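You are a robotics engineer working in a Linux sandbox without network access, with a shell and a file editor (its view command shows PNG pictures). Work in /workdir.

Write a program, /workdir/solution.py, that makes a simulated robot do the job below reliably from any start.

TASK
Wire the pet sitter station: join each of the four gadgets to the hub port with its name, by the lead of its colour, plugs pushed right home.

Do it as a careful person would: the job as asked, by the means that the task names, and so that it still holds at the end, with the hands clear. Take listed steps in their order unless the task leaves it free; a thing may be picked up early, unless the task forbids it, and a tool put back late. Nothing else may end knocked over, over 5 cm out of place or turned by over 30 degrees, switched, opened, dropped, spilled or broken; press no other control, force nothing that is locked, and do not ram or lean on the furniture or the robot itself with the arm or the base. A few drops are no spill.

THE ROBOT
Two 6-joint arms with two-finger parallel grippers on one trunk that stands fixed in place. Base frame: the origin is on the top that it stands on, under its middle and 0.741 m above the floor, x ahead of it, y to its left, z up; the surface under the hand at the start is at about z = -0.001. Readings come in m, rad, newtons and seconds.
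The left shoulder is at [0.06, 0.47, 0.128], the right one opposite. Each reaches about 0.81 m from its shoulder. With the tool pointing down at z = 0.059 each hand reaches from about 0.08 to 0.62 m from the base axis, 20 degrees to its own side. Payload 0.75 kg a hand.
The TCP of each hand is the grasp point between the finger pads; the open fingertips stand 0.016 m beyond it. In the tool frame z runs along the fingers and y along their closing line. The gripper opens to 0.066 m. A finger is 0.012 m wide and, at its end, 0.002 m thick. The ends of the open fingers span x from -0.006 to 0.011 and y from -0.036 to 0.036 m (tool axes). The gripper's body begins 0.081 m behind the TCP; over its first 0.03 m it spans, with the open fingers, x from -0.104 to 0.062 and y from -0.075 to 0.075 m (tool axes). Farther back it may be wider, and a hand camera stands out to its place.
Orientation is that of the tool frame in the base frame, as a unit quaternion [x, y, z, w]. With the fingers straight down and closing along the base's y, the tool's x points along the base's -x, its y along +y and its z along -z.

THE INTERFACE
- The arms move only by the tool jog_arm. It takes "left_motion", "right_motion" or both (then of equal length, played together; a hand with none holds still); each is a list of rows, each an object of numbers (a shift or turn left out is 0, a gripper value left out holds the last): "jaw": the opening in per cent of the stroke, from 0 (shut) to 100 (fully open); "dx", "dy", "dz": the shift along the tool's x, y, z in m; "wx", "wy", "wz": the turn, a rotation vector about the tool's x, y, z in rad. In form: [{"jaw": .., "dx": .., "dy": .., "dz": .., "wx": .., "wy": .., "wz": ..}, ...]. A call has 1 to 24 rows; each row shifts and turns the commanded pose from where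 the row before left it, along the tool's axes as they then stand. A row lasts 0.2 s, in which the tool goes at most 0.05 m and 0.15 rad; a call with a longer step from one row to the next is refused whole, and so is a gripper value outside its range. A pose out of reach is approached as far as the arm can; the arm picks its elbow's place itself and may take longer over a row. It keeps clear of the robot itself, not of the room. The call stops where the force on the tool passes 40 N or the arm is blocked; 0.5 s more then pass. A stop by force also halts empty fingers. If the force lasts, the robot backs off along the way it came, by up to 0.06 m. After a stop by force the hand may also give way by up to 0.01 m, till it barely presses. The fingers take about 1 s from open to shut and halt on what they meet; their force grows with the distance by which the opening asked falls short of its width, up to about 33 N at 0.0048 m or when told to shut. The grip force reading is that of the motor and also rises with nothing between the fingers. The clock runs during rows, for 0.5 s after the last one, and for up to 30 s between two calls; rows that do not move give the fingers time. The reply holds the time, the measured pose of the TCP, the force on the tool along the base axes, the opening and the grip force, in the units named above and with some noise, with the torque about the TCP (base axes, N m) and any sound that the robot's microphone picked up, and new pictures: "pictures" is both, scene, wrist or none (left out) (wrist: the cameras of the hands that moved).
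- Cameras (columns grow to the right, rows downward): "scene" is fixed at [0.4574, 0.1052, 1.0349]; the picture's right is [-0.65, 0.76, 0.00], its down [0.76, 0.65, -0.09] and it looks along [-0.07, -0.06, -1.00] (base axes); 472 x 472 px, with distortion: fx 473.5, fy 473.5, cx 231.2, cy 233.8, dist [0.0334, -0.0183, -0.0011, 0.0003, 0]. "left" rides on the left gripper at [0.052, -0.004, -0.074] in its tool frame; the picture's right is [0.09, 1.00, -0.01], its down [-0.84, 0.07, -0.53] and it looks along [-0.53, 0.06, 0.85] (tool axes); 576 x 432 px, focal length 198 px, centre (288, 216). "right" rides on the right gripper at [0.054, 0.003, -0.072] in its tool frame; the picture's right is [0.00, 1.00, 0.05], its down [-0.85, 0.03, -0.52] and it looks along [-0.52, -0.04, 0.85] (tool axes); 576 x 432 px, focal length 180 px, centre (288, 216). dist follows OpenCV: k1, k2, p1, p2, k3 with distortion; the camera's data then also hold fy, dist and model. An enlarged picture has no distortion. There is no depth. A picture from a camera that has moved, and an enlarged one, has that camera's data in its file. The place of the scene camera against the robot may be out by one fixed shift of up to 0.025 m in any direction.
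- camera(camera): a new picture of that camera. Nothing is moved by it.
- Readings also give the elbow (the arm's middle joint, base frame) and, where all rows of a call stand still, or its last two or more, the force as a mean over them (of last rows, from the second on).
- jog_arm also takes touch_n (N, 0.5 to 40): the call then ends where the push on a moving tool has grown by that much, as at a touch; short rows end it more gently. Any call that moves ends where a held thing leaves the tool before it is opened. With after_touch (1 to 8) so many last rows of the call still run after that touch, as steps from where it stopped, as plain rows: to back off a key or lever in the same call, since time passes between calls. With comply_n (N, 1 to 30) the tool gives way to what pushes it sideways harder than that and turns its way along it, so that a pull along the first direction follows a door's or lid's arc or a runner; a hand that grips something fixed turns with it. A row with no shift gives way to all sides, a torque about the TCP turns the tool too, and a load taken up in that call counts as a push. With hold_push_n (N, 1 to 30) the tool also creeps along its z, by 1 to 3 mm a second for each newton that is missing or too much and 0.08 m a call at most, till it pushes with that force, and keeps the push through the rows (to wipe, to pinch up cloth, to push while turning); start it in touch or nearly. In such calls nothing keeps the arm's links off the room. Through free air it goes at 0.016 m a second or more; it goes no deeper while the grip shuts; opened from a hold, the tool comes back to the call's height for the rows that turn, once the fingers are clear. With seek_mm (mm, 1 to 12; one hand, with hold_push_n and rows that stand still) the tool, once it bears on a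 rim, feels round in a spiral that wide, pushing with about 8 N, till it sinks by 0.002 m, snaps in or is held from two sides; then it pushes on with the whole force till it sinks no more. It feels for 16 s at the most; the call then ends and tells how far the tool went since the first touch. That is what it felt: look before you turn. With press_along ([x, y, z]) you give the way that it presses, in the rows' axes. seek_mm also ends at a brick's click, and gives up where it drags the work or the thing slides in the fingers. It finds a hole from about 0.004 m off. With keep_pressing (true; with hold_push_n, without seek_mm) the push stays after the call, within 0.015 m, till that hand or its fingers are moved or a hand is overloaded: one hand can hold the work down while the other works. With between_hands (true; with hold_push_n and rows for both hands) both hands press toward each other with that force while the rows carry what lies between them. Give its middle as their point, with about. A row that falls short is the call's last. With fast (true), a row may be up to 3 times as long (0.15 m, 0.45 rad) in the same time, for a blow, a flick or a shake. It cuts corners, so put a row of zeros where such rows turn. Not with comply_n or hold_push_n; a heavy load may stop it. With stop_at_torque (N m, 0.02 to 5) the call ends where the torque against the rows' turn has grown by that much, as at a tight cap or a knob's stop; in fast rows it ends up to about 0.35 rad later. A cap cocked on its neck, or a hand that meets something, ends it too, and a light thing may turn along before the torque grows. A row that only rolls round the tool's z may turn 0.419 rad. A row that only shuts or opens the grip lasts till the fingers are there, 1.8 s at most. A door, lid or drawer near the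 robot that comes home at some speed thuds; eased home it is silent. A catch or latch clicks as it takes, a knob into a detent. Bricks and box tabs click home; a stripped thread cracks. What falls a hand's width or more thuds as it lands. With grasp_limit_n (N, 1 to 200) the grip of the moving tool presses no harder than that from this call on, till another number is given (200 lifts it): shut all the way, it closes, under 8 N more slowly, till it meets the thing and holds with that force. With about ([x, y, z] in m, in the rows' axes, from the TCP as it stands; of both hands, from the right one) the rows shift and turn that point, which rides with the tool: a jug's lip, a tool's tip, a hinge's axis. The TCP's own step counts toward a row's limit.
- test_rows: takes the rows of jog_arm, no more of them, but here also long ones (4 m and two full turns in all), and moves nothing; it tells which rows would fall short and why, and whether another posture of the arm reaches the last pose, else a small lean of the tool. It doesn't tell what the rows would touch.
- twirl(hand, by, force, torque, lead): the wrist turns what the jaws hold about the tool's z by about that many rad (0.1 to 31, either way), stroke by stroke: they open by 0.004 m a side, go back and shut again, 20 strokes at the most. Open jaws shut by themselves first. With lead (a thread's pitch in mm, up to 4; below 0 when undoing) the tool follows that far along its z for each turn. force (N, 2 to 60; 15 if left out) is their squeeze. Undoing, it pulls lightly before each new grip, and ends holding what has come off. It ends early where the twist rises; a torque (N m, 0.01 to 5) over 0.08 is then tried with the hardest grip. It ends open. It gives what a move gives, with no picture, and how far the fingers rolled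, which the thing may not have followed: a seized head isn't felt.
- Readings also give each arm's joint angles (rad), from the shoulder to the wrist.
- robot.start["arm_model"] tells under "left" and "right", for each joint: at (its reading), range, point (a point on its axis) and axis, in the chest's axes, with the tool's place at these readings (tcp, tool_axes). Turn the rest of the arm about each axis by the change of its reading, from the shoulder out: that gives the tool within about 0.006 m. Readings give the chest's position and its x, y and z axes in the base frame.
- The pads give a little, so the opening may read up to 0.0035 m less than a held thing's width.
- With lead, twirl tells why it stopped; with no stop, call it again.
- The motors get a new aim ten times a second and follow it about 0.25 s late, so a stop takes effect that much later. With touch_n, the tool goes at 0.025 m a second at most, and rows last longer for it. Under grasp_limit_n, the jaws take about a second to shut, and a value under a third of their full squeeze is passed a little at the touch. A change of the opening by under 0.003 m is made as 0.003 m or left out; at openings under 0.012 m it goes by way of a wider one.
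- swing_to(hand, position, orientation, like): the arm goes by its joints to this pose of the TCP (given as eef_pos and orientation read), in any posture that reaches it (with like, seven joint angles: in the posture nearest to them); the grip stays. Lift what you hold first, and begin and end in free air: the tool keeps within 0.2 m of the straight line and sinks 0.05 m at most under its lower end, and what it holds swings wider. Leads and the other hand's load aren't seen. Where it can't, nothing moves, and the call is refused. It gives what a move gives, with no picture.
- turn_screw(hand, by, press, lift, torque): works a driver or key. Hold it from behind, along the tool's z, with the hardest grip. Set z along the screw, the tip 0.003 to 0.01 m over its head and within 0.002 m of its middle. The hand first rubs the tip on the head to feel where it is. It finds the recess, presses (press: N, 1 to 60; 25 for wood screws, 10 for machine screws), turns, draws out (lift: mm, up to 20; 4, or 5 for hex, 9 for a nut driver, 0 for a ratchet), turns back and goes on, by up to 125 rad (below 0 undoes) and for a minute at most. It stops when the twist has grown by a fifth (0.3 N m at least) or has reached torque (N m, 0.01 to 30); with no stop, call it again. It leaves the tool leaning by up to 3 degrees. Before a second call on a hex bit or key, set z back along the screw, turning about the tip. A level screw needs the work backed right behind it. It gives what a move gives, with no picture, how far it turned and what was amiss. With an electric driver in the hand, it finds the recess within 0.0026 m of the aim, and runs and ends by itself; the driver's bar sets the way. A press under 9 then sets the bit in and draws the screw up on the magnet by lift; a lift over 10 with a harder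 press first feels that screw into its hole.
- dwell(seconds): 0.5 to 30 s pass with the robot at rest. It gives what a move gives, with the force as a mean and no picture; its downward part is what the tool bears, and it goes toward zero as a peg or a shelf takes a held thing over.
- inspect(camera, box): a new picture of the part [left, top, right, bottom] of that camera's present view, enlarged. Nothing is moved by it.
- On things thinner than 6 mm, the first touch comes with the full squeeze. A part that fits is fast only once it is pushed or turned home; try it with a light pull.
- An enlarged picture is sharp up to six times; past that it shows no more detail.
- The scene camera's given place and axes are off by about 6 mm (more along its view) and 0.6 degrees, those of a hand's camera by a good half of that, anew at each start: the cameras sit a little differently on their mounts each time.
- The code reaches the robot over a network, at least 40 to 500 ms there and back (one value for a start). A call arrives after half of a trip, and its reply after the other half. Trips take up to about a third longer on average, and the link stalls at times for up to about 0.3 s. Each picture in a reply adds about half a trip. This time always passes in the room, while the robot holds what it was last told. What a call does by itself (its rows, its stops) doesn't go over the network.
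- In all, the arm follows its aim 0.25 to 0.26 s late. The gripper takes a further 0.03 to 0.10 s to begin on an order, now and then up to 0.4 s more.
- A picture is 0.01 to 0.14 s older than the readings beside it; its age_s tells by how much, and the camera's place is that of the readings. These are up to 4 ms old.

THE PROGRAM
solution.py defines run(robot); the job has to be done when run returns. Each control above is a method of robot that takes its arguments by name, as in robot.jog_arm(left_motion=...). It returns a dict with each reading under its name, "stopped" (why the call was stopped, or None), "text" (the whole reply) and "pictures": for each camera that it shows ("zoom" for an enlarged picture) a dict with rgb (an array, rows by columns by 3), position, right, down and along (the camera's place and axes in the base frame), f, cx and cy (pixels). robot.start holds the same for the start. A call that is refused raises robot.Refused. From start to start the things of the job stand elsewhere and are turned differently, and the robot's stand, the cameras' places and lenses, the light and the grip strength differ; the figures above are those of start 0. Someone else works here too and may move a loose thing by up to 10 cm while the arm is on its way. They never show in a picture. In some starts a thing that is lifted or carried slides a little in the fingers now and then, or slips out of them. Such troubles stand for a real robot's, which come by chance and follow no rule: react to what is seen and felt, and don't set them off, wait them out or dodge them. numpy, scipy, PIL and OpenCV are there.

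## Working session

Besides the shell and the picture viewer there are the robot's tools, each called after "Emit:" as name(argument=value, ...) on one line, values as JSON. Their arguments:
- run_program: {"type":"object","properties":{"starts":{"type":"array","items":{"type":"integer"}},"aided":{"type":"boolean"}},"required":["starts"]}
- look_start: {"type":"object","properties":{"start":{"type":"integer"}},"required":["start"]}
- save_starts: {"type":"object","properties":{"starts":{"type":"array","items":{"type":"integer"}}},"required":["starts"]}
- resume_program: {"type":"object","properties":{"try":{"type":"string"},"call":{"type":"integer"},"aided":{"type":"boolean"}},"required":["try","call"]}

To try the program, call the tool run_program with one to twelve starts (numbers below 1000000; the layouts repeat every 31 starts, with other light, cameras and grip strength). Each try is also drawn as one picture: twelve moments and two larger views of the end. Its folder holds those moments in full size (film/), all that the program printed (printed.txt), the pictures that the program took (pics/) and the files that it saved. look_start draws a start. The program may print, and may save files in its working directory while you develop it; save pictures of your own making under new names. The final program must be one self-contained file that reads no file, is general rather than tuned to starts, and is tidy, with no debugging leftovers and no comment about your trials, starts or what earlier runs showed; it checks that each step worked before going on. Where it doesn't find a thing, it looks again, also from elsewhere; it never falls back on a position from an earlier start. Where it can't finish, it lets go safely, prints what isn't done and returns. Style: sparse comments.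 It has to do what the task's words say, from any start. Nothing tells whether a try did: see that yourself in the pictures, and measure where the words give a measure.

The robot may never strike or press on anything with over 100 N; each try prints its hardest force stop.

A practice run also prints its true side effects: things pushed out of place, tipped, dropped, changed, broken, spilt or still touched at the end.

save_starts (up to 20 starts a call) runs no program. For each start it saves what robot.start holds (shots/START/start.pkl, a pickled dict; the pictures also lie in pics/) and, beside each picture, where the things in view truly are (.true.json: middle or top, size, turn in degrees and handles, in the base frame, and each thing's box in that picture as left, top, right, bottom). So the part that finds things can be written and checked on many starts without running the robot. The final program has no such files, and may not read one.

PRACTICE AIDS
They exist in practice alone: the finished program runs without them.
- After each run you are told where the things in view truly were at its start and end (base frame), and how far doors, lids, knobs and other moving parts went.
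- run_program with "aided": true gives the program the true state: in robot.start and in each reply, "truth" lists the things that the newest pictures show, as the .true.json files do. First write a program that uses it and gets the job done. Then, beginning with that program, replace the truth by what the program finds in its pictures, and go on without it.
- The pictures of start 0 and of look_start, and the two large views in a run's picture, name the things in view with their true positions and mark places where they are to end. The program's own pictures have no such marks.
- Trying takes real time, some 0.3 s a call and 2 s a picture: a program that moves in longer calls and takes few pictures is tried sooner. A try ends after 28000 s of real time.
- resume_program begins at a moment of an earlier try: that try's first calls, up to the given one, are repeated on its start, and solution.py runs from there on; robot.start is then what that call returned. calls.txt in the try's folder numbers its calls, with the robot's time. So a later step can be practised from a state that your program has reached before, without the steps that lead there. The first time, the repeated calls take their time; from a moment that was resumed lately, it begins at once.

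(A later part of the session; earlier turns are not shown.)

```bash
cd /workdir && ls && wc -l p/*.py && cat mk lg rs.py && cat p/1geo.py p/2model.py
```

```text
a1.py
a10.py
a11.py
a12.py
a13.py
a14.py
a15.py
a16.py
a17.py
a2.py
a3.py
a4.py
a5.py
a6.py
a7.py
a8.py
a9.py
camfit.pkl
e.py
ed.py
faces.pkl
glyph.pkl
lg
mk
mont.py
p
pics
rs.py
runs
shots
show.py
solution.py
src
start0
u2.py
util.py
v
x3.py
  121 p/1geo.py
  128 p/2model.py
  209 p/3vision.py
  207 p/4scene.py
  170 p/5hand.py
  196 p/6plan.py
  255 p/7job.py
   31 p/rec.py
   70 p/x1.py
    9 p/x2.py
 1396 total
#!/bin/bash
cd /workdir; cat p/[1-8]*.py p/rec.py > solution.py; python3 -c "import solution" && echo built
#!/bin/bash
# ./lg [-a] RUN...  (-a: with the # lines)
F='^[0-9]* #'; if [ "$1" = -a ]; then F='^$'; shift; fi
for r in "$@"; do for d in /workdir/runs/$r; do echo "## ${d##*/}"; grep -v "$F" $d/log.txt | tr -s ' ' | sed 's/\[ /[/g; s/ \]/]/g; s/\. / /g; s/\.\]/]/g; s/-0 /0 /g'; done; done
# rs.py RUN CALL [experiment.py]: solution.py that resumes with the logged state
from u2 import *
import base64,re,zlib
run,call=sys.argv[1],int(sys.argv[2]); L=load(run)
class F: start=L[0][2]
job=Job(F); L=L[:call+1]; pics=[p for n,k,r,_ in L for p in r.get('pictures',{}).values()]
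st=dict(scene=[p['state'] for p in pics if 'state' in p][-1],hands=L[-1][3],start={k:v for k,v in L[0][2].items() if k!='truth'},TP=([p['TP'] for p in pics if 'TP' in p] or [None])[-1],last=[r for n,k,r,_ in L if 'left_eef_pos' in r and 'right_eef_pos' in r][-1])
st['start']['pictures']={n:dict(p,rgb=p['rgb']*0) for n,p in st['start']['pictures'].items()}; st['last']={k:v for k,v in st['last'].items() if k not in('pictures','truth')}
l=[l for l in open(f'runs/{run}/log.txt') if ' == ' in l and int(l.split()[0])<=call]
st['step']=re.search(r'([a-z]+)(\d) \((\S+)\) ([LR])(r?)(-?\d+)/(-?\d+)/(-?\d+)',l[-1]).groups() if l else None; print(st['step'])
src=''.join(open(f).read() for f in sorted(glob.glob('p/[1-8]*.py'))+['p/rec.py'])
src+='''
import base64,zlib
def resumed(robot):
    st=pickle.loads(zlib.decompress(base64.b64decode(%r)))
    robot=begin(robot); robot.start=st['start']; robot.log[0]=('start',{},st['start'],None); job=Job(robot); robot.hands=job.hands
    job.filled|=st['scene'].pop('filled'); job.scene.__dict__.update(st['scene'],calibrated=True); job.lost=[]
    for h in job.hands: h.note(st['last']); d=st['hands'][h.name]; d.pop('opening'); h.__dict__.update(d)
    step=None
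    if st['step']:
        c,i,p,n,r,pi,ta,le=st['step']; p=eval(p); h=job.hands['LR'.index(n)]
        step=Step(int(i),c,shift(p[0]*MM,p[1]*MM,0.007)@turn('z',p[2]*DEG),h,grip(np.array(int(pi)*DEG),bool(r)),int(ta)*DEG,int(le)*DEG,None)
        job.seen=None if st['TP'] is None else h.mount@st['TP']
    return robot,job,step
def run(robot):
    robot,job,step=resumed(robot)
    try: experiment(robot,job,step)
    finally: robot.save()
def experiment(robot,job,step): job.work(); job.report()
'''%base64.b64encode(zlib.compress(pickle.dumps(st)))
if sys.argv[3:]: src+=open(sys.argv[3]).read()
open('solution.py','w').write(src)
"""Wire the pet sitter station: each gadget to the hub port of its name, by the lead of its colour."""
import itertools
from collections import Counter, namedtuple
from contextlib import suppress

import cv2
import numpy as np
from numpy.linalg import inv, norm
from scipy.spatial import cKDTree
from scipy.spatial.transform import Rotation

MM = 0.001
DEG = np.pi / 180


# ---------------------------------------------------------------- poses (4 x 4, single or stacked)

def shift(x=0.0, y=0.0, z=0.0):
    p = np.stack(np.broadcast_arrays(x, y, z), -1)
    T = np.tile(np.eye(4), p.shape[:-1] + (1, 1))
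    T[..., :3, 3] = p
    return T


def turn(axis, angle):
    T = np.tile(np.eye(4), np.shape(angle) + (1, 1))
    i, j = {'x': (1, 2), 'y': (2, 0), 'z': (0, 1)}[axis]
    T[..., i, i] = T[..., j, j] = np.cos(angle)
    T[..., j, i] = np.sin(angle)
    T[..., i, j] = -np.sin(angle)
    return T


def spin(vector):
    T = np.eye(4)
    T[:3, :3] = cv2.Rodrigues(np.asarray(vector, float))[0]
    return T


def rotvec(T):
    return Rotation.from_matrix(T[..., :3, :3]).as_rotvec()


def yaw_of(T):
    return np.arctan2(T[..., 1, 0], T[..., 0, 0])


def apply(T, points):
    moved = np.asarray(points) @ np.swapaxes(T[..., :3, :3], -1, -2)
    return moved + (T[:3, 3] if T.ndim == 2 else T[..., None, :3, 3])


def nudge(T, x, pivot=np.zeros(3)):
    D = spin(x[3:6])
    D[:3, 3] = x[:3] + pivot - D[:3, :3] @ pivot
    return T @ D


def blend(A, B, t):
    T = A @ spin(t * rotvec(inv(A) @ B))
    T[:3, 3] += t * (B[:3, 3] - A[:3, 3])
    return T


def combinations(*axes):
    return [a.ravel() for a in np.meshgrid(*axes, indexing='ij')]


# ---------------------------------------------------------------- arm kinematics

SIDE = {'left': -1, 'right': 1}
UPPER_ARM, FOREARM, HAND, BEND = 0.3059, 0.3, 0.1997, 0.196
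STRETCH = 0.601
LOW = np.array([-3.03, -1.75, BEND + 0.1, -3.03, 0.15, -3.035])
HIGH = np.array([3.03, 1.21, 3.05, 3.03, 2.18, 3.035])


def shoulder(side):
    return np.array([0.06, -0.47 * side, 0.128])


def links(side, q):
    base = shift(*shoulder(side)) @ turn('z', side * q[..., 0])
    elbow = base @ turn('y', q[..., 1] + BEND) @ shift(z=UPPER_ARM)
    wrist = elbow @ turn('y', q[..., 2] - BEND) @ shift(z=FOREARM)
    roll = turn('z', side * q[..., 3]) @ turn('y', q[..., 4]) @ turn('z', side * q[..., 5])
    return base, elbow, wrist, wrist @ roll @ shift(z=HAND)


def forward(side, q):
    return links(side, q)[-1]


def to_wrist(side, T):
    return T[..., :3, 3] - HAND * T[..., :3, 2] - shoulder(side)


def joints(side, T):
    w = to_wrist(side, T)
    waist = np.arctan2(w[..., 1], w[..., 0])
    bend = np.arccos(np.clip(((w * w).sum(-1) - UPPER_ARM ** 2 - FOREARM ** 2) / (2 * UPPER_ARM * FOREARM), -1, 1))
    lift = np.arctan2(norm(w[..., :2], axis=-1), w[..., 2])
    lift = lift - np.arctan2(FOREARM * np.sin(bend), UPPER_ARM + FOREARM * np.cos(bend))
    M = turn('y', -lift - bend) @ turn('z', -waist) @ T
    return np.stack([side * waist, lift - BEND, bend + BEND, side * np.arctan2(M[..., 1, 2], M[..., 0, 2]),
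                     np.arccos(np.clip(M[..., 2, 2], -1, 1)), side * np.arctan2(M[..., 2, 1], -M[..., 2, 0])], -1)


def jacobian(side, q):
    return (forward(side, q + 1e-5 * np.eye(6)) - forward(side, q))[:, :3, 3].T / 1e-5


def within_reach(side, T):
    """T, leaning toward the shoulder as little as the arm's length allows."""
    for _ in range(200):
        w = to_wrist(side, T)
        if norm(w) <= STRETCH and joints(side, T)[1] < HIGH[1] - 0.01:
            break
        axis = T[:3, :3].T @ np.cross(T[:3, 2], w)
        T = T @ spin(0.005 * axis / norm(axis))
    return T


# ---------------------------------------------------------------- shapes, in mm at nominal size
# Station frame: x out of the ported face, y along it from the hub's middle, z up from the board.
# Plug frame: x from the front of the body toward the cable, y across its width.

COLOURS = ('green', 'black', 'blue', 'red')
PORTS = [('blue', -270), ('green', -168), ('green', -69), ('blue', -23),
         ('black', 23), ('red', 69), ('red', 165), ('black', 270)]
PORT_Z, BAR_Z, LABEL_Z = 39.8, 23.5, 59.6
HOLE = {'green': (4.6,), 'black': (6.6,), 'blue': (13.2, 9.2), 'red': (13.3, 5.7)}
TIP = {'green': (3.5,), 'black': (5.5,), 'blue': (12, 8), 'red': (12, 4.5)}
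TIP_LENGTH = {'green': 14, 'black': 10, 'blue': 13, 'red': 9}
WIDTH = {'green': 14, 'black': 14, 'blue': 17, 'red': 18}
LABEL = {'green': ('SPEAKER', 5.5, (-16.82, -11.42, -6.04, -0.67, 5.33, 10.76, 16.26)),
         'black': ('TREATS', 6.65, (-16.54, -9.84, -2.99, 3.68, 9.58, 15.83)),
         'blue': ('CAMERA', 6.05, (-16.3, -9.9, -3.0, 3.62, 9.9, 16.07)),
         'red': ('LASER', 7.77, (-15.87, -8.47, -0.55, 7.23, 15.13))}
FONT = {
    'A': [(-12, 100, -49, 0, -28, 0, -19, 26, 19, 26, 28, 0, 49, 0, 12, 100), (0, 84, 14, 41, -14, 41)],
    'C': [(-15, 101, -30, 93, -42, 78, -47, 51, -42, 25, -28, 7, -8, -2, 15, -2, 35, 7, 47, 25, 31, 32, 21, 18, 4, 13,
           -14, 18, -26, 37, -25, 67, -14, 83, 3, 88, 18, 84, 28, 71, 46, 77, 35, 93, 12, 102)],
    'E': [(-41, 100, -41, 0, 41, 0, 41, 16, -20, 16, -20, 43, 33, 43, 33, 58, -20, 58, -20, 84, 38, 84, 38, 100)],
    'K': [(-45, 100, -45, 0, -25, 0, -25, 36, -12, 46, 22, 0, 46, 0, 2, 57, 42, 100, 19, 100, -25, 55, -25, 100)],
    'L': [(-37, 100, -37, 0, 37, 0, 37, 16, -17, 16, -17, 100)],
    'M': [(-51, 100, -51, 0, -33, 0, -33, 80, -8, 0, 8, 0, 33, 80, 33, 0, 51, 0, 51, 100, 23, 100, 0, 24, -23, 100)],
    'P': [(-41, 100, -41, 0, -21, 0, -21, 35, 17, 37, 33, 47, 41, 66, 38, 83, 28, 94, 11, 100),
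          (-21, 85, 13, 84, 21, 74, 20, 60, 9, 51, -21, 51)],
    'R': [(-45, 100, -45, 0, -25, 0, -25, 38, 0, 38, 23, 0, 46, 0, 19, 42, 36, 53, 42, 72, 34, 91, 12, 100),
          (-25, 84, 14, 83, 21, 75, 21, 63, 11, 54, -25, 54)],
    'S': [(-22, 98, -38, 84, -36, 61, -23, 50, 16, 39, 24, 28, 15, 15, -12, 15, -24, 29, -43, 25, -33, 7, -13, -1,
           13, -1, 35, 8, 43, 30, 33, 51, -14, 65, -20, 75, -11, 85, 13, 85, 21, 74, 40, 78, 31, 95, 4, 102)],
    'T': [(-43, 100, -43, 84, -10, 84, -10, 0, 10, 0, 10, 84, 43, 84, 43, 100)]}


def box(xs, ys, zs):
    return np.array(list(itertools.product(xs, ys, zs)), float)


def section(size):
    """Anticlockwise outline of a circle (diameter,) or a rectangle (width, height)."""
    if len(size) == 2:
        return np.array([(-1, -1), (1, -1), (1, 1), (-1, 1)]) * size / 2
    a = np.arange(24) * np.pi / 12
    return np.c_[np.cos(a), np.sin(a)] * size[0] / 2


def rounded(width, height, radius):
    a = (np.arange(20) + 0.5) * np.pi / 10
    ring = np.c_[np.cos(a), np.sin(a)]
    return radius * ring + np.sign(ring) * (np.array([width, height]) / 2 - radius)


def loft(axis, *rings):
    return np.vstack([np.insert(ring, axis, at, 1) for at, ring in rings])


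def plug_parts(colour, scale):
    """Body, boot and tip, each as the corners of a convex solid."""
    body, tip = rounded(WIDTH[colour] - 0.15, 13.85, 2.5), section(TIP[colour])
    parts = [loft(0, (0, body), (30, body)), loft(0, (30, section((8.4,))), (42, section((5.4,)))),
             loft(0, (0, tip), (-TIP_LENGTH[colour], tip))]
    return [part * MM * scale for part in parts]


def port_marks(colour, y, scale, lettering=True):
    """Outlines of the hole, the colour bar and the name, with the ink on their left."""
    shapes = [section(HOLE[colour]) + (y, PORT_Z), section((28, 4)) + (y, BAR_Z)]
    word, height, middles = LABEL[colour]
    for letter, middle in zip(word, middles if lettering else ()):
        shapes += [(np.reshape(s, (-1, 2)) - (0, 50)) * height / 100 + (y + middle, LABEL_Z) for s in FONT[letter]]
    return [loft(0, (0, shape)) * MM * scale for shape in shapes]


def finger_parts(opening):
    """Both blades, then both roots, in the tool frame."""
    blade = [(8.4, .3, 15.6), (-1.2, .3, 15.6), (8.4, 1.8, 15.6), (-1.2, 1.8, 15.6),
             (-25.4, 6.75, -50), (18.65, 26.9, -38), (18.65, 6.75, -38)]
    root = [(18, 6, -38), (18, 27, -38), (27, 7, -47), (27, 29, -47), (31, 8, -57), (31, 29, -57),
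            (22, 8, -66), (22, 29, -66), (-25.4, 6.75, -50), (-29, 7.5, -62), (-20, 8, -85), (-20, 29, -85)]
    return [(np.array(part) * MM + (0, opening / 2, 0)) * (1, sign, 1) for part in (blade, root) for sign in (1, -1)]


# middle x, middle y, depth, width, bottom, top, radius of the upright edges, colour
SOLIDS = [(-44.7, 0, 89.4, 636, 0, 15, 3, (90, 55, 30)),
          (-32, -270, 64, 64, 15, 72, 4, (200, 190, 180)),
          (-36, -168, 72, 72, 15, 116, 4, (130, 120, 115)),
          (-40, 0, 80, 190, 15, 70, 4, (205, 195, 180)),
          (-32, 165, 64, 64, 15, 72, 4, (190, 170, 140)),
          (-42, 270, 84, 84, 15, 76, 4, (95, 140, 115)),
          (-32, -270, 50, 50, 72, 118, 25, (205, 195, 185)),
          (-32, 165, 42, 42, 72, 106, 21, (50, 45, 42)),
          (-42, 270, 70, 70, 76, 118, 35, (150, 100, 55))]
BOARD_SIZE, BOARD_COLOUR = (342, 864), (165, 140, 108)
# lower and upper corners, in the tool frame: slide rail, camera, bracket, wrist
HOUSING = [((-40, -75, -112), (18, 75, -83)), ((35, -25, -120), (72, 25, -72)),
           ((-120, -28, -140), (-65, 28, -94)), ((-65, -35, -190), (35, 35, -112))]


def station_parts(scale):
    return [loft(2, *[(z, rounded(depth, width, radius) + (x, y)) for z in (bottom, top)]) * MM * scale
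            for x, y, depth, width, bottom, top, radius, _ in SOLIDS]


def edge_points(corners, count):
    return np.vstack([np.linspace(a, b, count) for a, b in itertools.combinations(corners, 2)])


def blade_points(opening):
    edges = [(0, 6), (1, 4), (2, 5), (3, 5)]
    along = np.array([0, 0.1, 0.2, 0.3, 0.42, 0.55, 0.7, 0.85, 1, 1.2])[:, None]
    return np.vstack([b[i] + along * (b[j] - b[i]) for b in finger_parts(opening)[:2] for i, j in edges])


def housing_points():
    return np.unique(np.vstack([edge_points(box(*zip(*part)), 3) for part in HOUSING]), axis=0) * MM


def station_distance(points, scale):
    """Distance of points in the station frame from the station; below zero inside it."""
    x, y, z = np.moveaxis(points.astype(np.float32) / np.float32(MM * scale), -1, 0)
    nearest = np.inf
    for cx, cy, depth, width, _, top, radius, _ in SOLIDS:
        a, b = abs(x - cx) - depth / 2 + radius, abs(y - cy) - width / 2 + radius
        a = np.hypot(np.maximum(a, 0), np.maximum(b, 0)) + np.minimum(np.maximum(a, b), 0) - radius
        b = z - top
        nearest = np.minimum(nearest, np.hypot(np.maximum(a, 0), np.maximum(b, 0)) + np.minimum(np.maximum(a, b), 0))
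    return nearest * MM * scale
```

```bash
cd /workdir && cat p/5hand.py p/6plan.py
```

```text
# ---------------------------------------------------------------- one arm with its camera

class Hand:
    """Poses are true ones: the readings, set right by what the hand's camera last saw."""
    STROKE = 0.066
    STIFFNESS = np.array([81, 250, 250, 53, 82, 20])
    FRICTION = np.array([0.004, 0.011, 0.008, 0.003, 0.003, 0.004])
    SAG = np.array([0, -0.008, 0, 0, 0, 0])
    PARK = np.array([-0.3, -0.4, 1.7, 0, 1.8, -2.2])

    def __init__(self, robot, name):
        self.robot, self.name, self.side = robot, name, SIDE[name]
        self.note(robot.start)
        self.aim = joints(self.side, self.read)
        self.lag = self.SAG + np.outer((-1, 1), self.FRICTION)
        self.lens = View(robot.start['pictures'][name])
        self.given_mount = inv(self.read) @ self.lens.pose
        self.mount = fit_mount(self.lens, self.given_mount, self.opening)
        self.offset, self.tilt = np.zeros(3), np.eye(4)
        self.partner = None

    def note(self, reply):
        self.read = shift(*reply[self.name + '_eef_pos'])
        self.read[:3, :3] = Rotation.from_quat(reply[self.name + '_orientation']).as_matrix()
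        self.force = np.array(reply.get(self.name + '_mean force', reply[self.name + '_wrist_force']))
        self.opening = reply[self.name + '_width']

    @property
    def angles(self):
        return joints(self.side, self.read)

    @property
    def pose(self):
        T = self.tilt @ self.read
        T[:3, 3] = self.read[:3, 3] + self.offset
        return T

    def seen_at(self, T):
        self.offset = T[:3, 3] - self.read[:3, 3]
        self.tilt = spin(rotvec(T @ inv(self.read)))

    def reading_for(self, T):
        R = inv(self.tilt) @ T
        R[..., :3, 3] = T[..., :3, 3] - self.offset
        return R

    def angles_for(self, T):
        return joints(self.side, within_reach(self.side, self.reading_for(T)))

    def play(self, aims, opening=None, **options):
        """Command these joint angles in turn, at least one row for each."""
        rows = []
        for aim in np.clip(aims, LOW, HIGH):
            for count in itertools.count(1):
                path = forward(self.side, np.linspace(self.aim, aim, count + 1))
                steps = inv(path[:-1]) @ path[1:]
                if norm(steps[:, :3, 3], axis=1).max() < 0.04 and norm(rotvec(steps), axis=1).max() < 0.145:
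                    break
            for step in np.c_[steps[:, :3, 3], rotvec(steps)].tolist():
                rows.append(dict(zip(('dx', 'dy', 'dz', 'wx', 'wy', 'wz'), step)))
            self.aim = aim
        if opening is not None:
            rows[0]['jaw'] = float(np.clip(100 * opening / self.STROKE, 0, 100))
        for i in range(0, len(rows), 24):
            reply = self.robot.jog_arm(**{self.name + '_motion': rows[i:i + 24]}, **options)
            self.note(reply)
            self.partner.note(reply)
            if reply['stopped'] or 'out of reach' in reply['text']:
                self.aim, self.partner.aim = self.angles, self.partner.angles
                raise Setback(f"{self.name} arm stopped: {reply['stopped'] or 'out of reach'}")
        return reply

    def follow(self, path, opening=None):
        """Take the joints along a path, each aimed ahead by what its friction holds it back."""
        at, aim, aims = self.angles, self.aim, []
        start, way = at, np.zeros(6, int)
        for q in path:
            moving = abs(q - at) > 0.0005
            way = np.where(moving, q > at, way)
            lag = self.lag[way, range(6)]
            if not aims:
                aims.append(np.where(moving, at + lag, aim))
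            aim, at = np.where(moving, q + lag, aim), np.where(moving, q, at)
            aims.append(aim)
        self.play(aims + [aim] * 2, opening)
        lag = np.clip(self.aim - self.angles, -0.04, 0.04)
        for j in np.flatnonzero((self.angles - start) * (2 * way - 1) > 0.002):
            self.lag[way[j], j] += 0.5 * (lag[j] - self.lag[way[j], j])

    def line(self, start, goal, pace):
        step = inv(start) @ goal
        count = int(max(norm(step[:3, 3]) / pace, norm(rotvec(step)) / 0.12)) + 1
        path = np.array([self.angles_for(blend(start, goal, t)) for t in np.arange(1, count + 1) / count])
        path[::-1, 5] = np.unwrap(path[::-1, 5])
        return path

    def onward(self, goal, pace):
        """A straight line from here that does not roll the wrist the long way round."""
        path = self.line(self.pose, goal, pace)
        path[:, 5] = np.unwrap(np.r_[self.aim[5], path[:, 5]])[1:]
        return path

    def move(self, goal, pace=0.015, opening=None):
        self.follow(self.onward(goal, pace), opening)

    def travel(self, goal, height, opening=None):
        """Up to that height, across, and straight down to the goal."""
        def raised(T):
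            return shift(z=max(height - T[2, 3], 0)) @ T
        up, down = self.onward(raised(self.pose), 0.02), self.line(raised(goal), goal, 0.018)
        across = np.linspace(up[-1], down[0], int(abs((down[0] - up[-1]) * (22, 15, 15, 8, 8, 8)).max()) + 2)
        self.follow(np.vstack([up, across, down]), opening)

    def park(self):
        if not np.array_equal(self.aim, self.PARK):
            if abs(self.aim - self.angles).max() > 0.035:
                self.relax()
            self.follow(np.vstack([self.onward(shift(z=max(0.18 - self.pose[2, 3], 0)) @ self.pose, 0.025), self.PARK]))
            T = forward(self.side, self.PARK)
            # Rows are relative; one absolute move keeps the reckoned aim equal to the robot's own.
            with suppress(self.robot.Refused):
                self.note(self.robot.swing_to(hand=self.name, position=T[:3, 3].tolist(),
                                              orientation=Rotation.from_matrix(T[:3, :3]).as_quat().tolist(),
                                              like=np.insert(self.PARK, 2, 0).tolist()))
                self.aim = self.PARK

    def run_up(self, goal, offset, tolerance):
        """Reach the goal from an offset with every joint sliding, which repeats closely enough to be trimmed."""
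        q, back = self.onward(goal, 1)[-1], self.onward(shift(*offset) @ goal, 1)[-1]
        way = (q > back).astype(int)
        sign = 2 * way - 1
        stroke = sign * np.maximum(abs(q - back), 0.005)
        for _ in range(4):
            aim = q + self.lag[way, range(6)]
            self.play([aim - stroke - 2.4 * sign * self.FRICTION] * 2 + [aim - t * stroke for t in (1, .6, .3, .1, 0, 0, 0)])
            self.lag[way, range(6)] = np.clip(self.aim - self.angles, -0.04, 0.04)
            say('#runup', six(self.pose)[:3] - six(goal)[:3], ((self.aim - self.angles) * 1000).round(), way)  #DBG
            if norm(np.cross(self.pose[:3, 3] - goal[:3, 3], offset)) < tolerance * norm(offset):
                break

    def carry_on(self, offset, rows):
        """Shift the tool without turning any joint back into its play."""
        q = self.onward(shift(*offset) @ self.pose, 1)[-1]
        aim = self.aim + q - self.angles
        return self.play(list(np.linspace(self.aim, aim, rows + 1)[1:]) + [aim] * 2)

    def relax(self):
        self.play(np.linspace(self.aim, self.angles + self.SAG, 5))

    def jaws(self, opening):
        self.play([self.aim] * 2, opening)

    def strain(self, force):
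        """How far the soft joints must be aimed past their places for the tool to exert a force."""
        return jacobian(self.side, self.angles).T @ force / self.STIFFNESS

    def look(self, points=None):
        """A picture with the fingers masked; given points, one enlarged around them."""
        if points is None:
            view = View(self.robot.camera(camera=self.name)['pictures'][self.name])
        else:
            uv = self.lens.pixels(inv(self.pose @ self.mount), points)
            low = np.clip(uv.min(0), 0, self.lens.size - 40)
            high = np.clip(uv.max(0), low + 40, self.lens.size)
            view = View(self.robot.inspect(camera=self.name, box=np.r_[low, high].astype(int).tolist())['pictures']['zoom'])
        self.read = view.pose @ inv(self.given_mount)
        view.hide(inv(self.mount), finger_parts(self.opening), view.focal / 130 + 1)
        return view


# ---------------------------------------------------------------- what to do next, with which hand and grip

# A plug goes to its port, or first to a spot from where a hand can take it there. Poses are in the station frame.
Step = namedtuple('Step', 'port colour plug hand grip take leave spot')


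def grip(pitch, reverse):
    """The tool in the plug's frame. Pitch leans it toward the tip; unless reversed, its camera looks at the tip."""
    pinch = shift(np.interp(pitch, (0, 0.3), (0.022, 0.026)), 0, -0.003)
    return pinch @ turn('y', -pitch) @ turn('x', np.pi) @ turn('z', np.pi * reverse) @ shift(-0.0036, 0, -0.0156)


def ramp(value, free, limit):
    """A cost that grows from 0 at free to 1 at the limit, and on from there."""
    return np.maximum((value - free) / (limit - free), 0) ** 2


class Planner:
    PITCH, REVERSE = combinations(np.arange(-32, 37, 4) * DEG, (False, True))
    GRIPS = grip(PITCH, REVERSE)
    ROLLS = np.array([0, -10, 10, -20, 20]) * DEG
    RELAY = 3.0

    def __init__(self, scene, hands):
        self.scene, self.hands = scene, hands
        self.filled = set()
        self.setbacks = []

    def crowding(self, tools, opening):
        """Cost of how near the hand comes to the station, the board and the plugs that are in."""
        def gap(points):
            points = apply(tools, points).astype(np.float32)
            nearest = station_distance(points, self.scene.scale)
            for index in self.filled:
                beyond = abs(points - self.scene.port(index)[:3, 3] * (0, 1, 0)) - (0.045, 0.008, 0.046)
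                nearest = np.minimum(nearest, beyond.max(-1))
            return nearest.min(-1), points[..., 2].min(-1)
        return 3 * ramp(gap(blade_points(opening))[0], 0.008, 0) + 3 * ramp(np.minimum(*gap(housing_points())), 0.02, 0.003)

    def effort(self, hand, tools, opening, rolls=(-np.pi, np.pi)):
        readings = hand.reading_for(self.scene.station @ tools)
        q = joints(hand.side, readings)
        stretch = norm(to_wrist(hand.side, readings), axis=-1)
        margin = (np.minimum(q - LOW, HIGH - q) * (1, 4, 4, 1, 1, 0.6)).min(-1)
        cost = 1.5 * ramp(stretch, 0.575, STRETCH) + 2 * ramp(margin, 0.2, 0.04)
        able = (stretch < STRETCH + 0.004) & (margin > 0.04) & (q[..., 5] > rolls[0]) & (q[..., 5] < rolls[1])
        cost[~able] = np.inf
        if opening is not None and able.any():
            cost[able] += np.concatenate([self.crowding(part, opening)
                                          for part in np.array_split(tools[able], able.sum() // 500 + 1)])
        return cost

    def on_board(self, hand, plugs):
        """For plugs lying there, the cost of each grip and the sideways lean that goes with it."""
        tools = plugs[:, None, None] @ turn('x', self.ROLLS)[:, None] @ self.GRIPS
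        cost = self.effort(hand, tools, 0.034, (np.where(self.REVERSE, -2, -np.pi), np.where(self.REVERSE, np.pi, 0.2)))
        cost += ramp(abs(self.ROLLS), 0, 15 * DEG)[:, None] + ramp(abs(self.PITCH + 4 * DEG), 0, 35 * DEG)
        return cost.min(1), self.ROLLS[cost.argmin(1)]

    def at_port(self, hand, index):
        """The same for pushing a plug into this port. Only a round tip allows much of a lean."""
        colour = PORTS[index][0]
        rolls = np.linspace(-1, 1, 13) * (30 if len(TIP[colour]) == 1 else 4) * DEG
        home = self.scene.port(index) @ turn('x', rolls)[:, None] @ self.GRIPS
        cost = self.effort(hand, shift((TIP_LENGTH[colour] + 3) * MM) @ home, None, (-np.pi, 0.2))
        cost += self.effort(hand, home, 0.022) + ramp(abs(rolls), 0, rolls[-1])[:, None]
        cost[:, self.REVERSE] = np.inf
        return cost.min(0), rolls[cost.argmin(0)]

    def litter(self, colour):
        """Points of the other leads."""
        return np.vstack([points for other, points in self.scene.cables.items() if other != colour])

    def spots(self, plug, index):
        """Places to lay a plug down on its way to the port, and the cost of each."""
        colour, port = PORTS[index][0], self.scene.port(index)
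        low, high = sorted((plug[1, 3], port[1, 3]))
        x, y, yaw = combinations(np.arange(0.03, 0.14, 0.02), np.arange(max(low - 0.1, -0.38), min(high + 0.1, 0.38), 0.02),
                                 np.arange(-40, 41, 20) * DEG)
        spots = shift(x, y, 0.007) @ turn('z', yaw)
        cost = 3 * (np.hypot(x - plug[0, 3], y - plug[1, 3]) + 1.2 * np.hypot(x - 0.07, y - port[1, 3])) + 0.5 * yaw ** 2
        cost += ramp(x, 0.06, 0.03)
        if len(self.litter(colour)):
            room = cKDTree(self.litter(colour)).query(apply(spots, box((-0.005, 0.012, 0.028), (0,), (0,)))[..., :2])[0]
            cost += 3 * ramp(room.min(1), 0.03, 0.008)
        for other in self.filled:
            if PORTS[other][0] == colour:
                cost += 3 * ramp(np.hypot(x, y - self.scene.port(other)[1, 3]), 0.27, 0.33)
        return spots, cost

    def route(self, plug, index):
        """The first step of the cheapest way to bring this plug into that port, and that way's cost."""
        colour = PORTS[index][0]
        takes = {hand: [part[0] for part in self.on_board(hand, plug[None])] for hand in self.hands}
        ports = {hand: self.at_port(hand, index) for hand in self.hands}
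        for failed in self.setbacks:
            if failed.port == index:
                takes[failed.hand][0] += 1.0 * (norm(rotvec(inv(failed.grip) @ self.GRIPS), axis=1) < 5 * DEG)
        options = []
        for hand in self.hands:
            g = (takes[hand][0] + ports[hand][0]).argmin()
            options.append((takes[hand][0][g] + ports[hand][0][g],
                            Step(index, colour, plug, hand, self.GRIPS[g], takes[hand][1][g], ports[hand][1][g], None)))
        floor = min(takes[hand][0].min() for hand in self.hands) + min(ports[hand][0].min() for hand in self.hands)
        if min(cost for cost, _ in options) > floor + self.RELAY:
            spots, spot_cost = self.spots(plug, index)
            tables = {hand: self.on_board(hand, spots) for hand in self.hands}
            rest = np.full(len(spots), np.inf)
            for _ in range(2):
                onward = {hand: np.minimum(ports[hand][0], (tables[hand][0] + rest[:, None]).min(0)) for hand in self.hands}
                rest = self.RELAY + spot_cost + np.min([(tables[hand][0] + onward[hand]).min(1) for hand in self.hands], 0)
            for hand in self.hands:
                total = takes[hand][0] + tables[hand][0] + rest[:, None]
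                s, g = np.unravel_index(total.argmin(), total.shape)
                options.append((total[s, g], Step(index, colour, plug, hand, self.GRIPS[g], takes[hand][1][g],
                                                  tables[hand][1][s, g], spots[s])))
        return min(options, key=lambda option: option[0])

    def resting_place(self, step):
        """The step that lays the held plug down near its port."""
        spots, cost = self.spots(self.scene.port(step.port), step.port)
        efforts, rolls = self.on_board(step.hand, spots)
        g = abs(self.GRIPS - step.grip).sum((1, 2)).argmin()
        s = (cost + np.minimum(efforts[:, g], 1e3)).argmin()
        return step._replace(spot=spots[s], leave=rolls[s, g])

    def way_in(self, plug, colour, grasp=None):
        """Where along the plug, and how wide open, the fingers come down clear of other leads: cost, shift, opening."""
        half = WIDTH[colour] * MM * self.scene.scale / 2
        own, foreign = [apply(inv(plug), np.c_[points, np.zeros(len(points))])
                        for points in (self.scene.cables[colour], self.litter(colour))]
        options = []
        for along in np.array([0, -10, -20, -32, 16, 26, 38]) * MM:
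            body = half if along <= 0 else 0.004
            x, y, _ = np.vstack([foreign, own[abs(own[:, 1]) > body + 0.005]]).T
            crowding = 0 if grasp is None else self.crowding(plug @ shift(along) @ grasp, 0.03)
            for gap in (0.009, 0.006, 0.004):
                count = np.sum((abs(x - 0.023 - along) < 0.008) & (abs(y) < body + gap + 0.005))
                options.append((0.2 * min(count, 20) + 30 * abs(along) + 100 * (0.009 - gap) + crowding, along, 2 * (body + gap)))
        return min(options)

    def hindrance(self, plug, index):
        """How badly this lead, once in that port, would lie over plugs that are still to be picked up."""
        colour, port = PORTS[index][0], self.scene.port(index)
        ends = [other for other in self.scene.loose[colour] if other is not plug]
        ends += [self.scene.port(other) for other in self.filled if PORTS[other][0] == colour]
        lane = apply(port, np.linspace((0, 0, 0), (0.09, 0, 0), 15))[:, :2]
        span = np.linspace(apply(port, (0.12, 0, 0)), apply(ends[0] if ends else port, (0.12, 0, 0)), 60)[:, :2]
        cost = 0
        for other_colour, others in self.scene.loose.items():
            for other in others:
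                if other is not plug:
                    pinch = apply(other, (0.02, 0, 0))[:2]
                    cost += 5 * min(ramp(norm(lane - pinch, axis=1).min(), 0.045, 0.02), 1)
                    cost += (other_colour != colour) * min(ramp(norm(span - pinch, axis=1).min(), 0.04, 0.01), 1)
        return cost

    def next_step(self):
        candidates, failures = [], Counter(step.port for step in self.setbacks)
        for colour in COLOURS:
            ports = [index for index, port in enumerate(PORTS) if port[0] == colour and index not in self.filled]
            plugs = sorted(self.scene.loose[colour], key=lambda plug: plug[1, 3])
            cost = 4 * (len(plugs) < len(ports)) - 1.5 * (len(ports) == 1)
            if len(plugs) == 1:
                ports.sort(key=lambda index: abs(self.scene.port(index)[1, 3] - plugs[0][1, 3]))
            candidates += [(cost + self.hindrance(plug, index) + self.way_in(plug, colour)[0] + 2 * failures[index], plug, index)
                           for plug, index in zip(plugs, ports)]
        say('#order', [(i, round(float(c), 1)) for c, _, i in candidates])  #DBG
        best, step = np.inf, None
        for cost, plug, index in sorted(candidates, key=lambda candidate: candidate[0]):
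            if cost < best:
                effort, first = self.route(plug, index)
                say('#route', index, round(effort, 1))  #DBG
                if effort < 45 and cost + max(effort - 12, 0) < best:
                    best, step = cost + max(effort - 12, 0), first
        return step

    def hold(self, hand, pusher, index):
        """Where this hand's shut fingers press the station down while its partner, at pusher, pushes a plug in."""
        tops = [(-36, -168, 116), (-42, 270, 118)] + [(-40, y, 70) for y in range(-70, 71, 20)]
        k, lean, bearing, roll = combinations(range(len(tops)), np.arange(15, 56, 10) * DEG,
                                              hand.side * np.array([30, 60, 90]) * DEG, np.arange(12) * 30 * DEG)
        points = np.array(tops)[k] * MM * self.scene.scale
        tools = shift(*points.T) @ turn('z', bearing) @ turn('y', np.pi - lean) @ turn('z', roll) @ shift(-0.0036, 0, -0.0156)
        cost = self.effort(hand, shift(z=0.009) @ tools, 0) + 3 * ramp(norm(
            to_wrist(hand.side, self.scene.station @ tools), axis=1), 0.54, STRETCH)
        shape = np.vstack([blade_points(0.03), housing_points()])
        ways = np.array([(0, hand.side * np.cos(a), np.sin(a)) for a in np.arange(-20, 51, 10) * DEG]).T
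        swept = apply(np.stack([pusher, shift(z=0.06) @ pusher]), shape).reshape(-1, 3)
        apart = ((swept @ ways).min(0) - (apply(tools, shape) @ ways).max(1)).max(1)
        cost += 4 * ramp(apart, 0.05, 0.015) + 8 * abs(points[:, 1] - self.scene.port(index)[1, 3]) + ramp(lean, 0, 45 * DEG)
        b = cost.argmin()  #DBG
        say('#hold', tops[k[b]], np.round(np.array([lean[b], bearing[b], roll[b]]) / DEG), 'apart %.3f cost %.1f' % (apart[b], cost[b]))  #DBG
        return tools[cost.argmin()]
```

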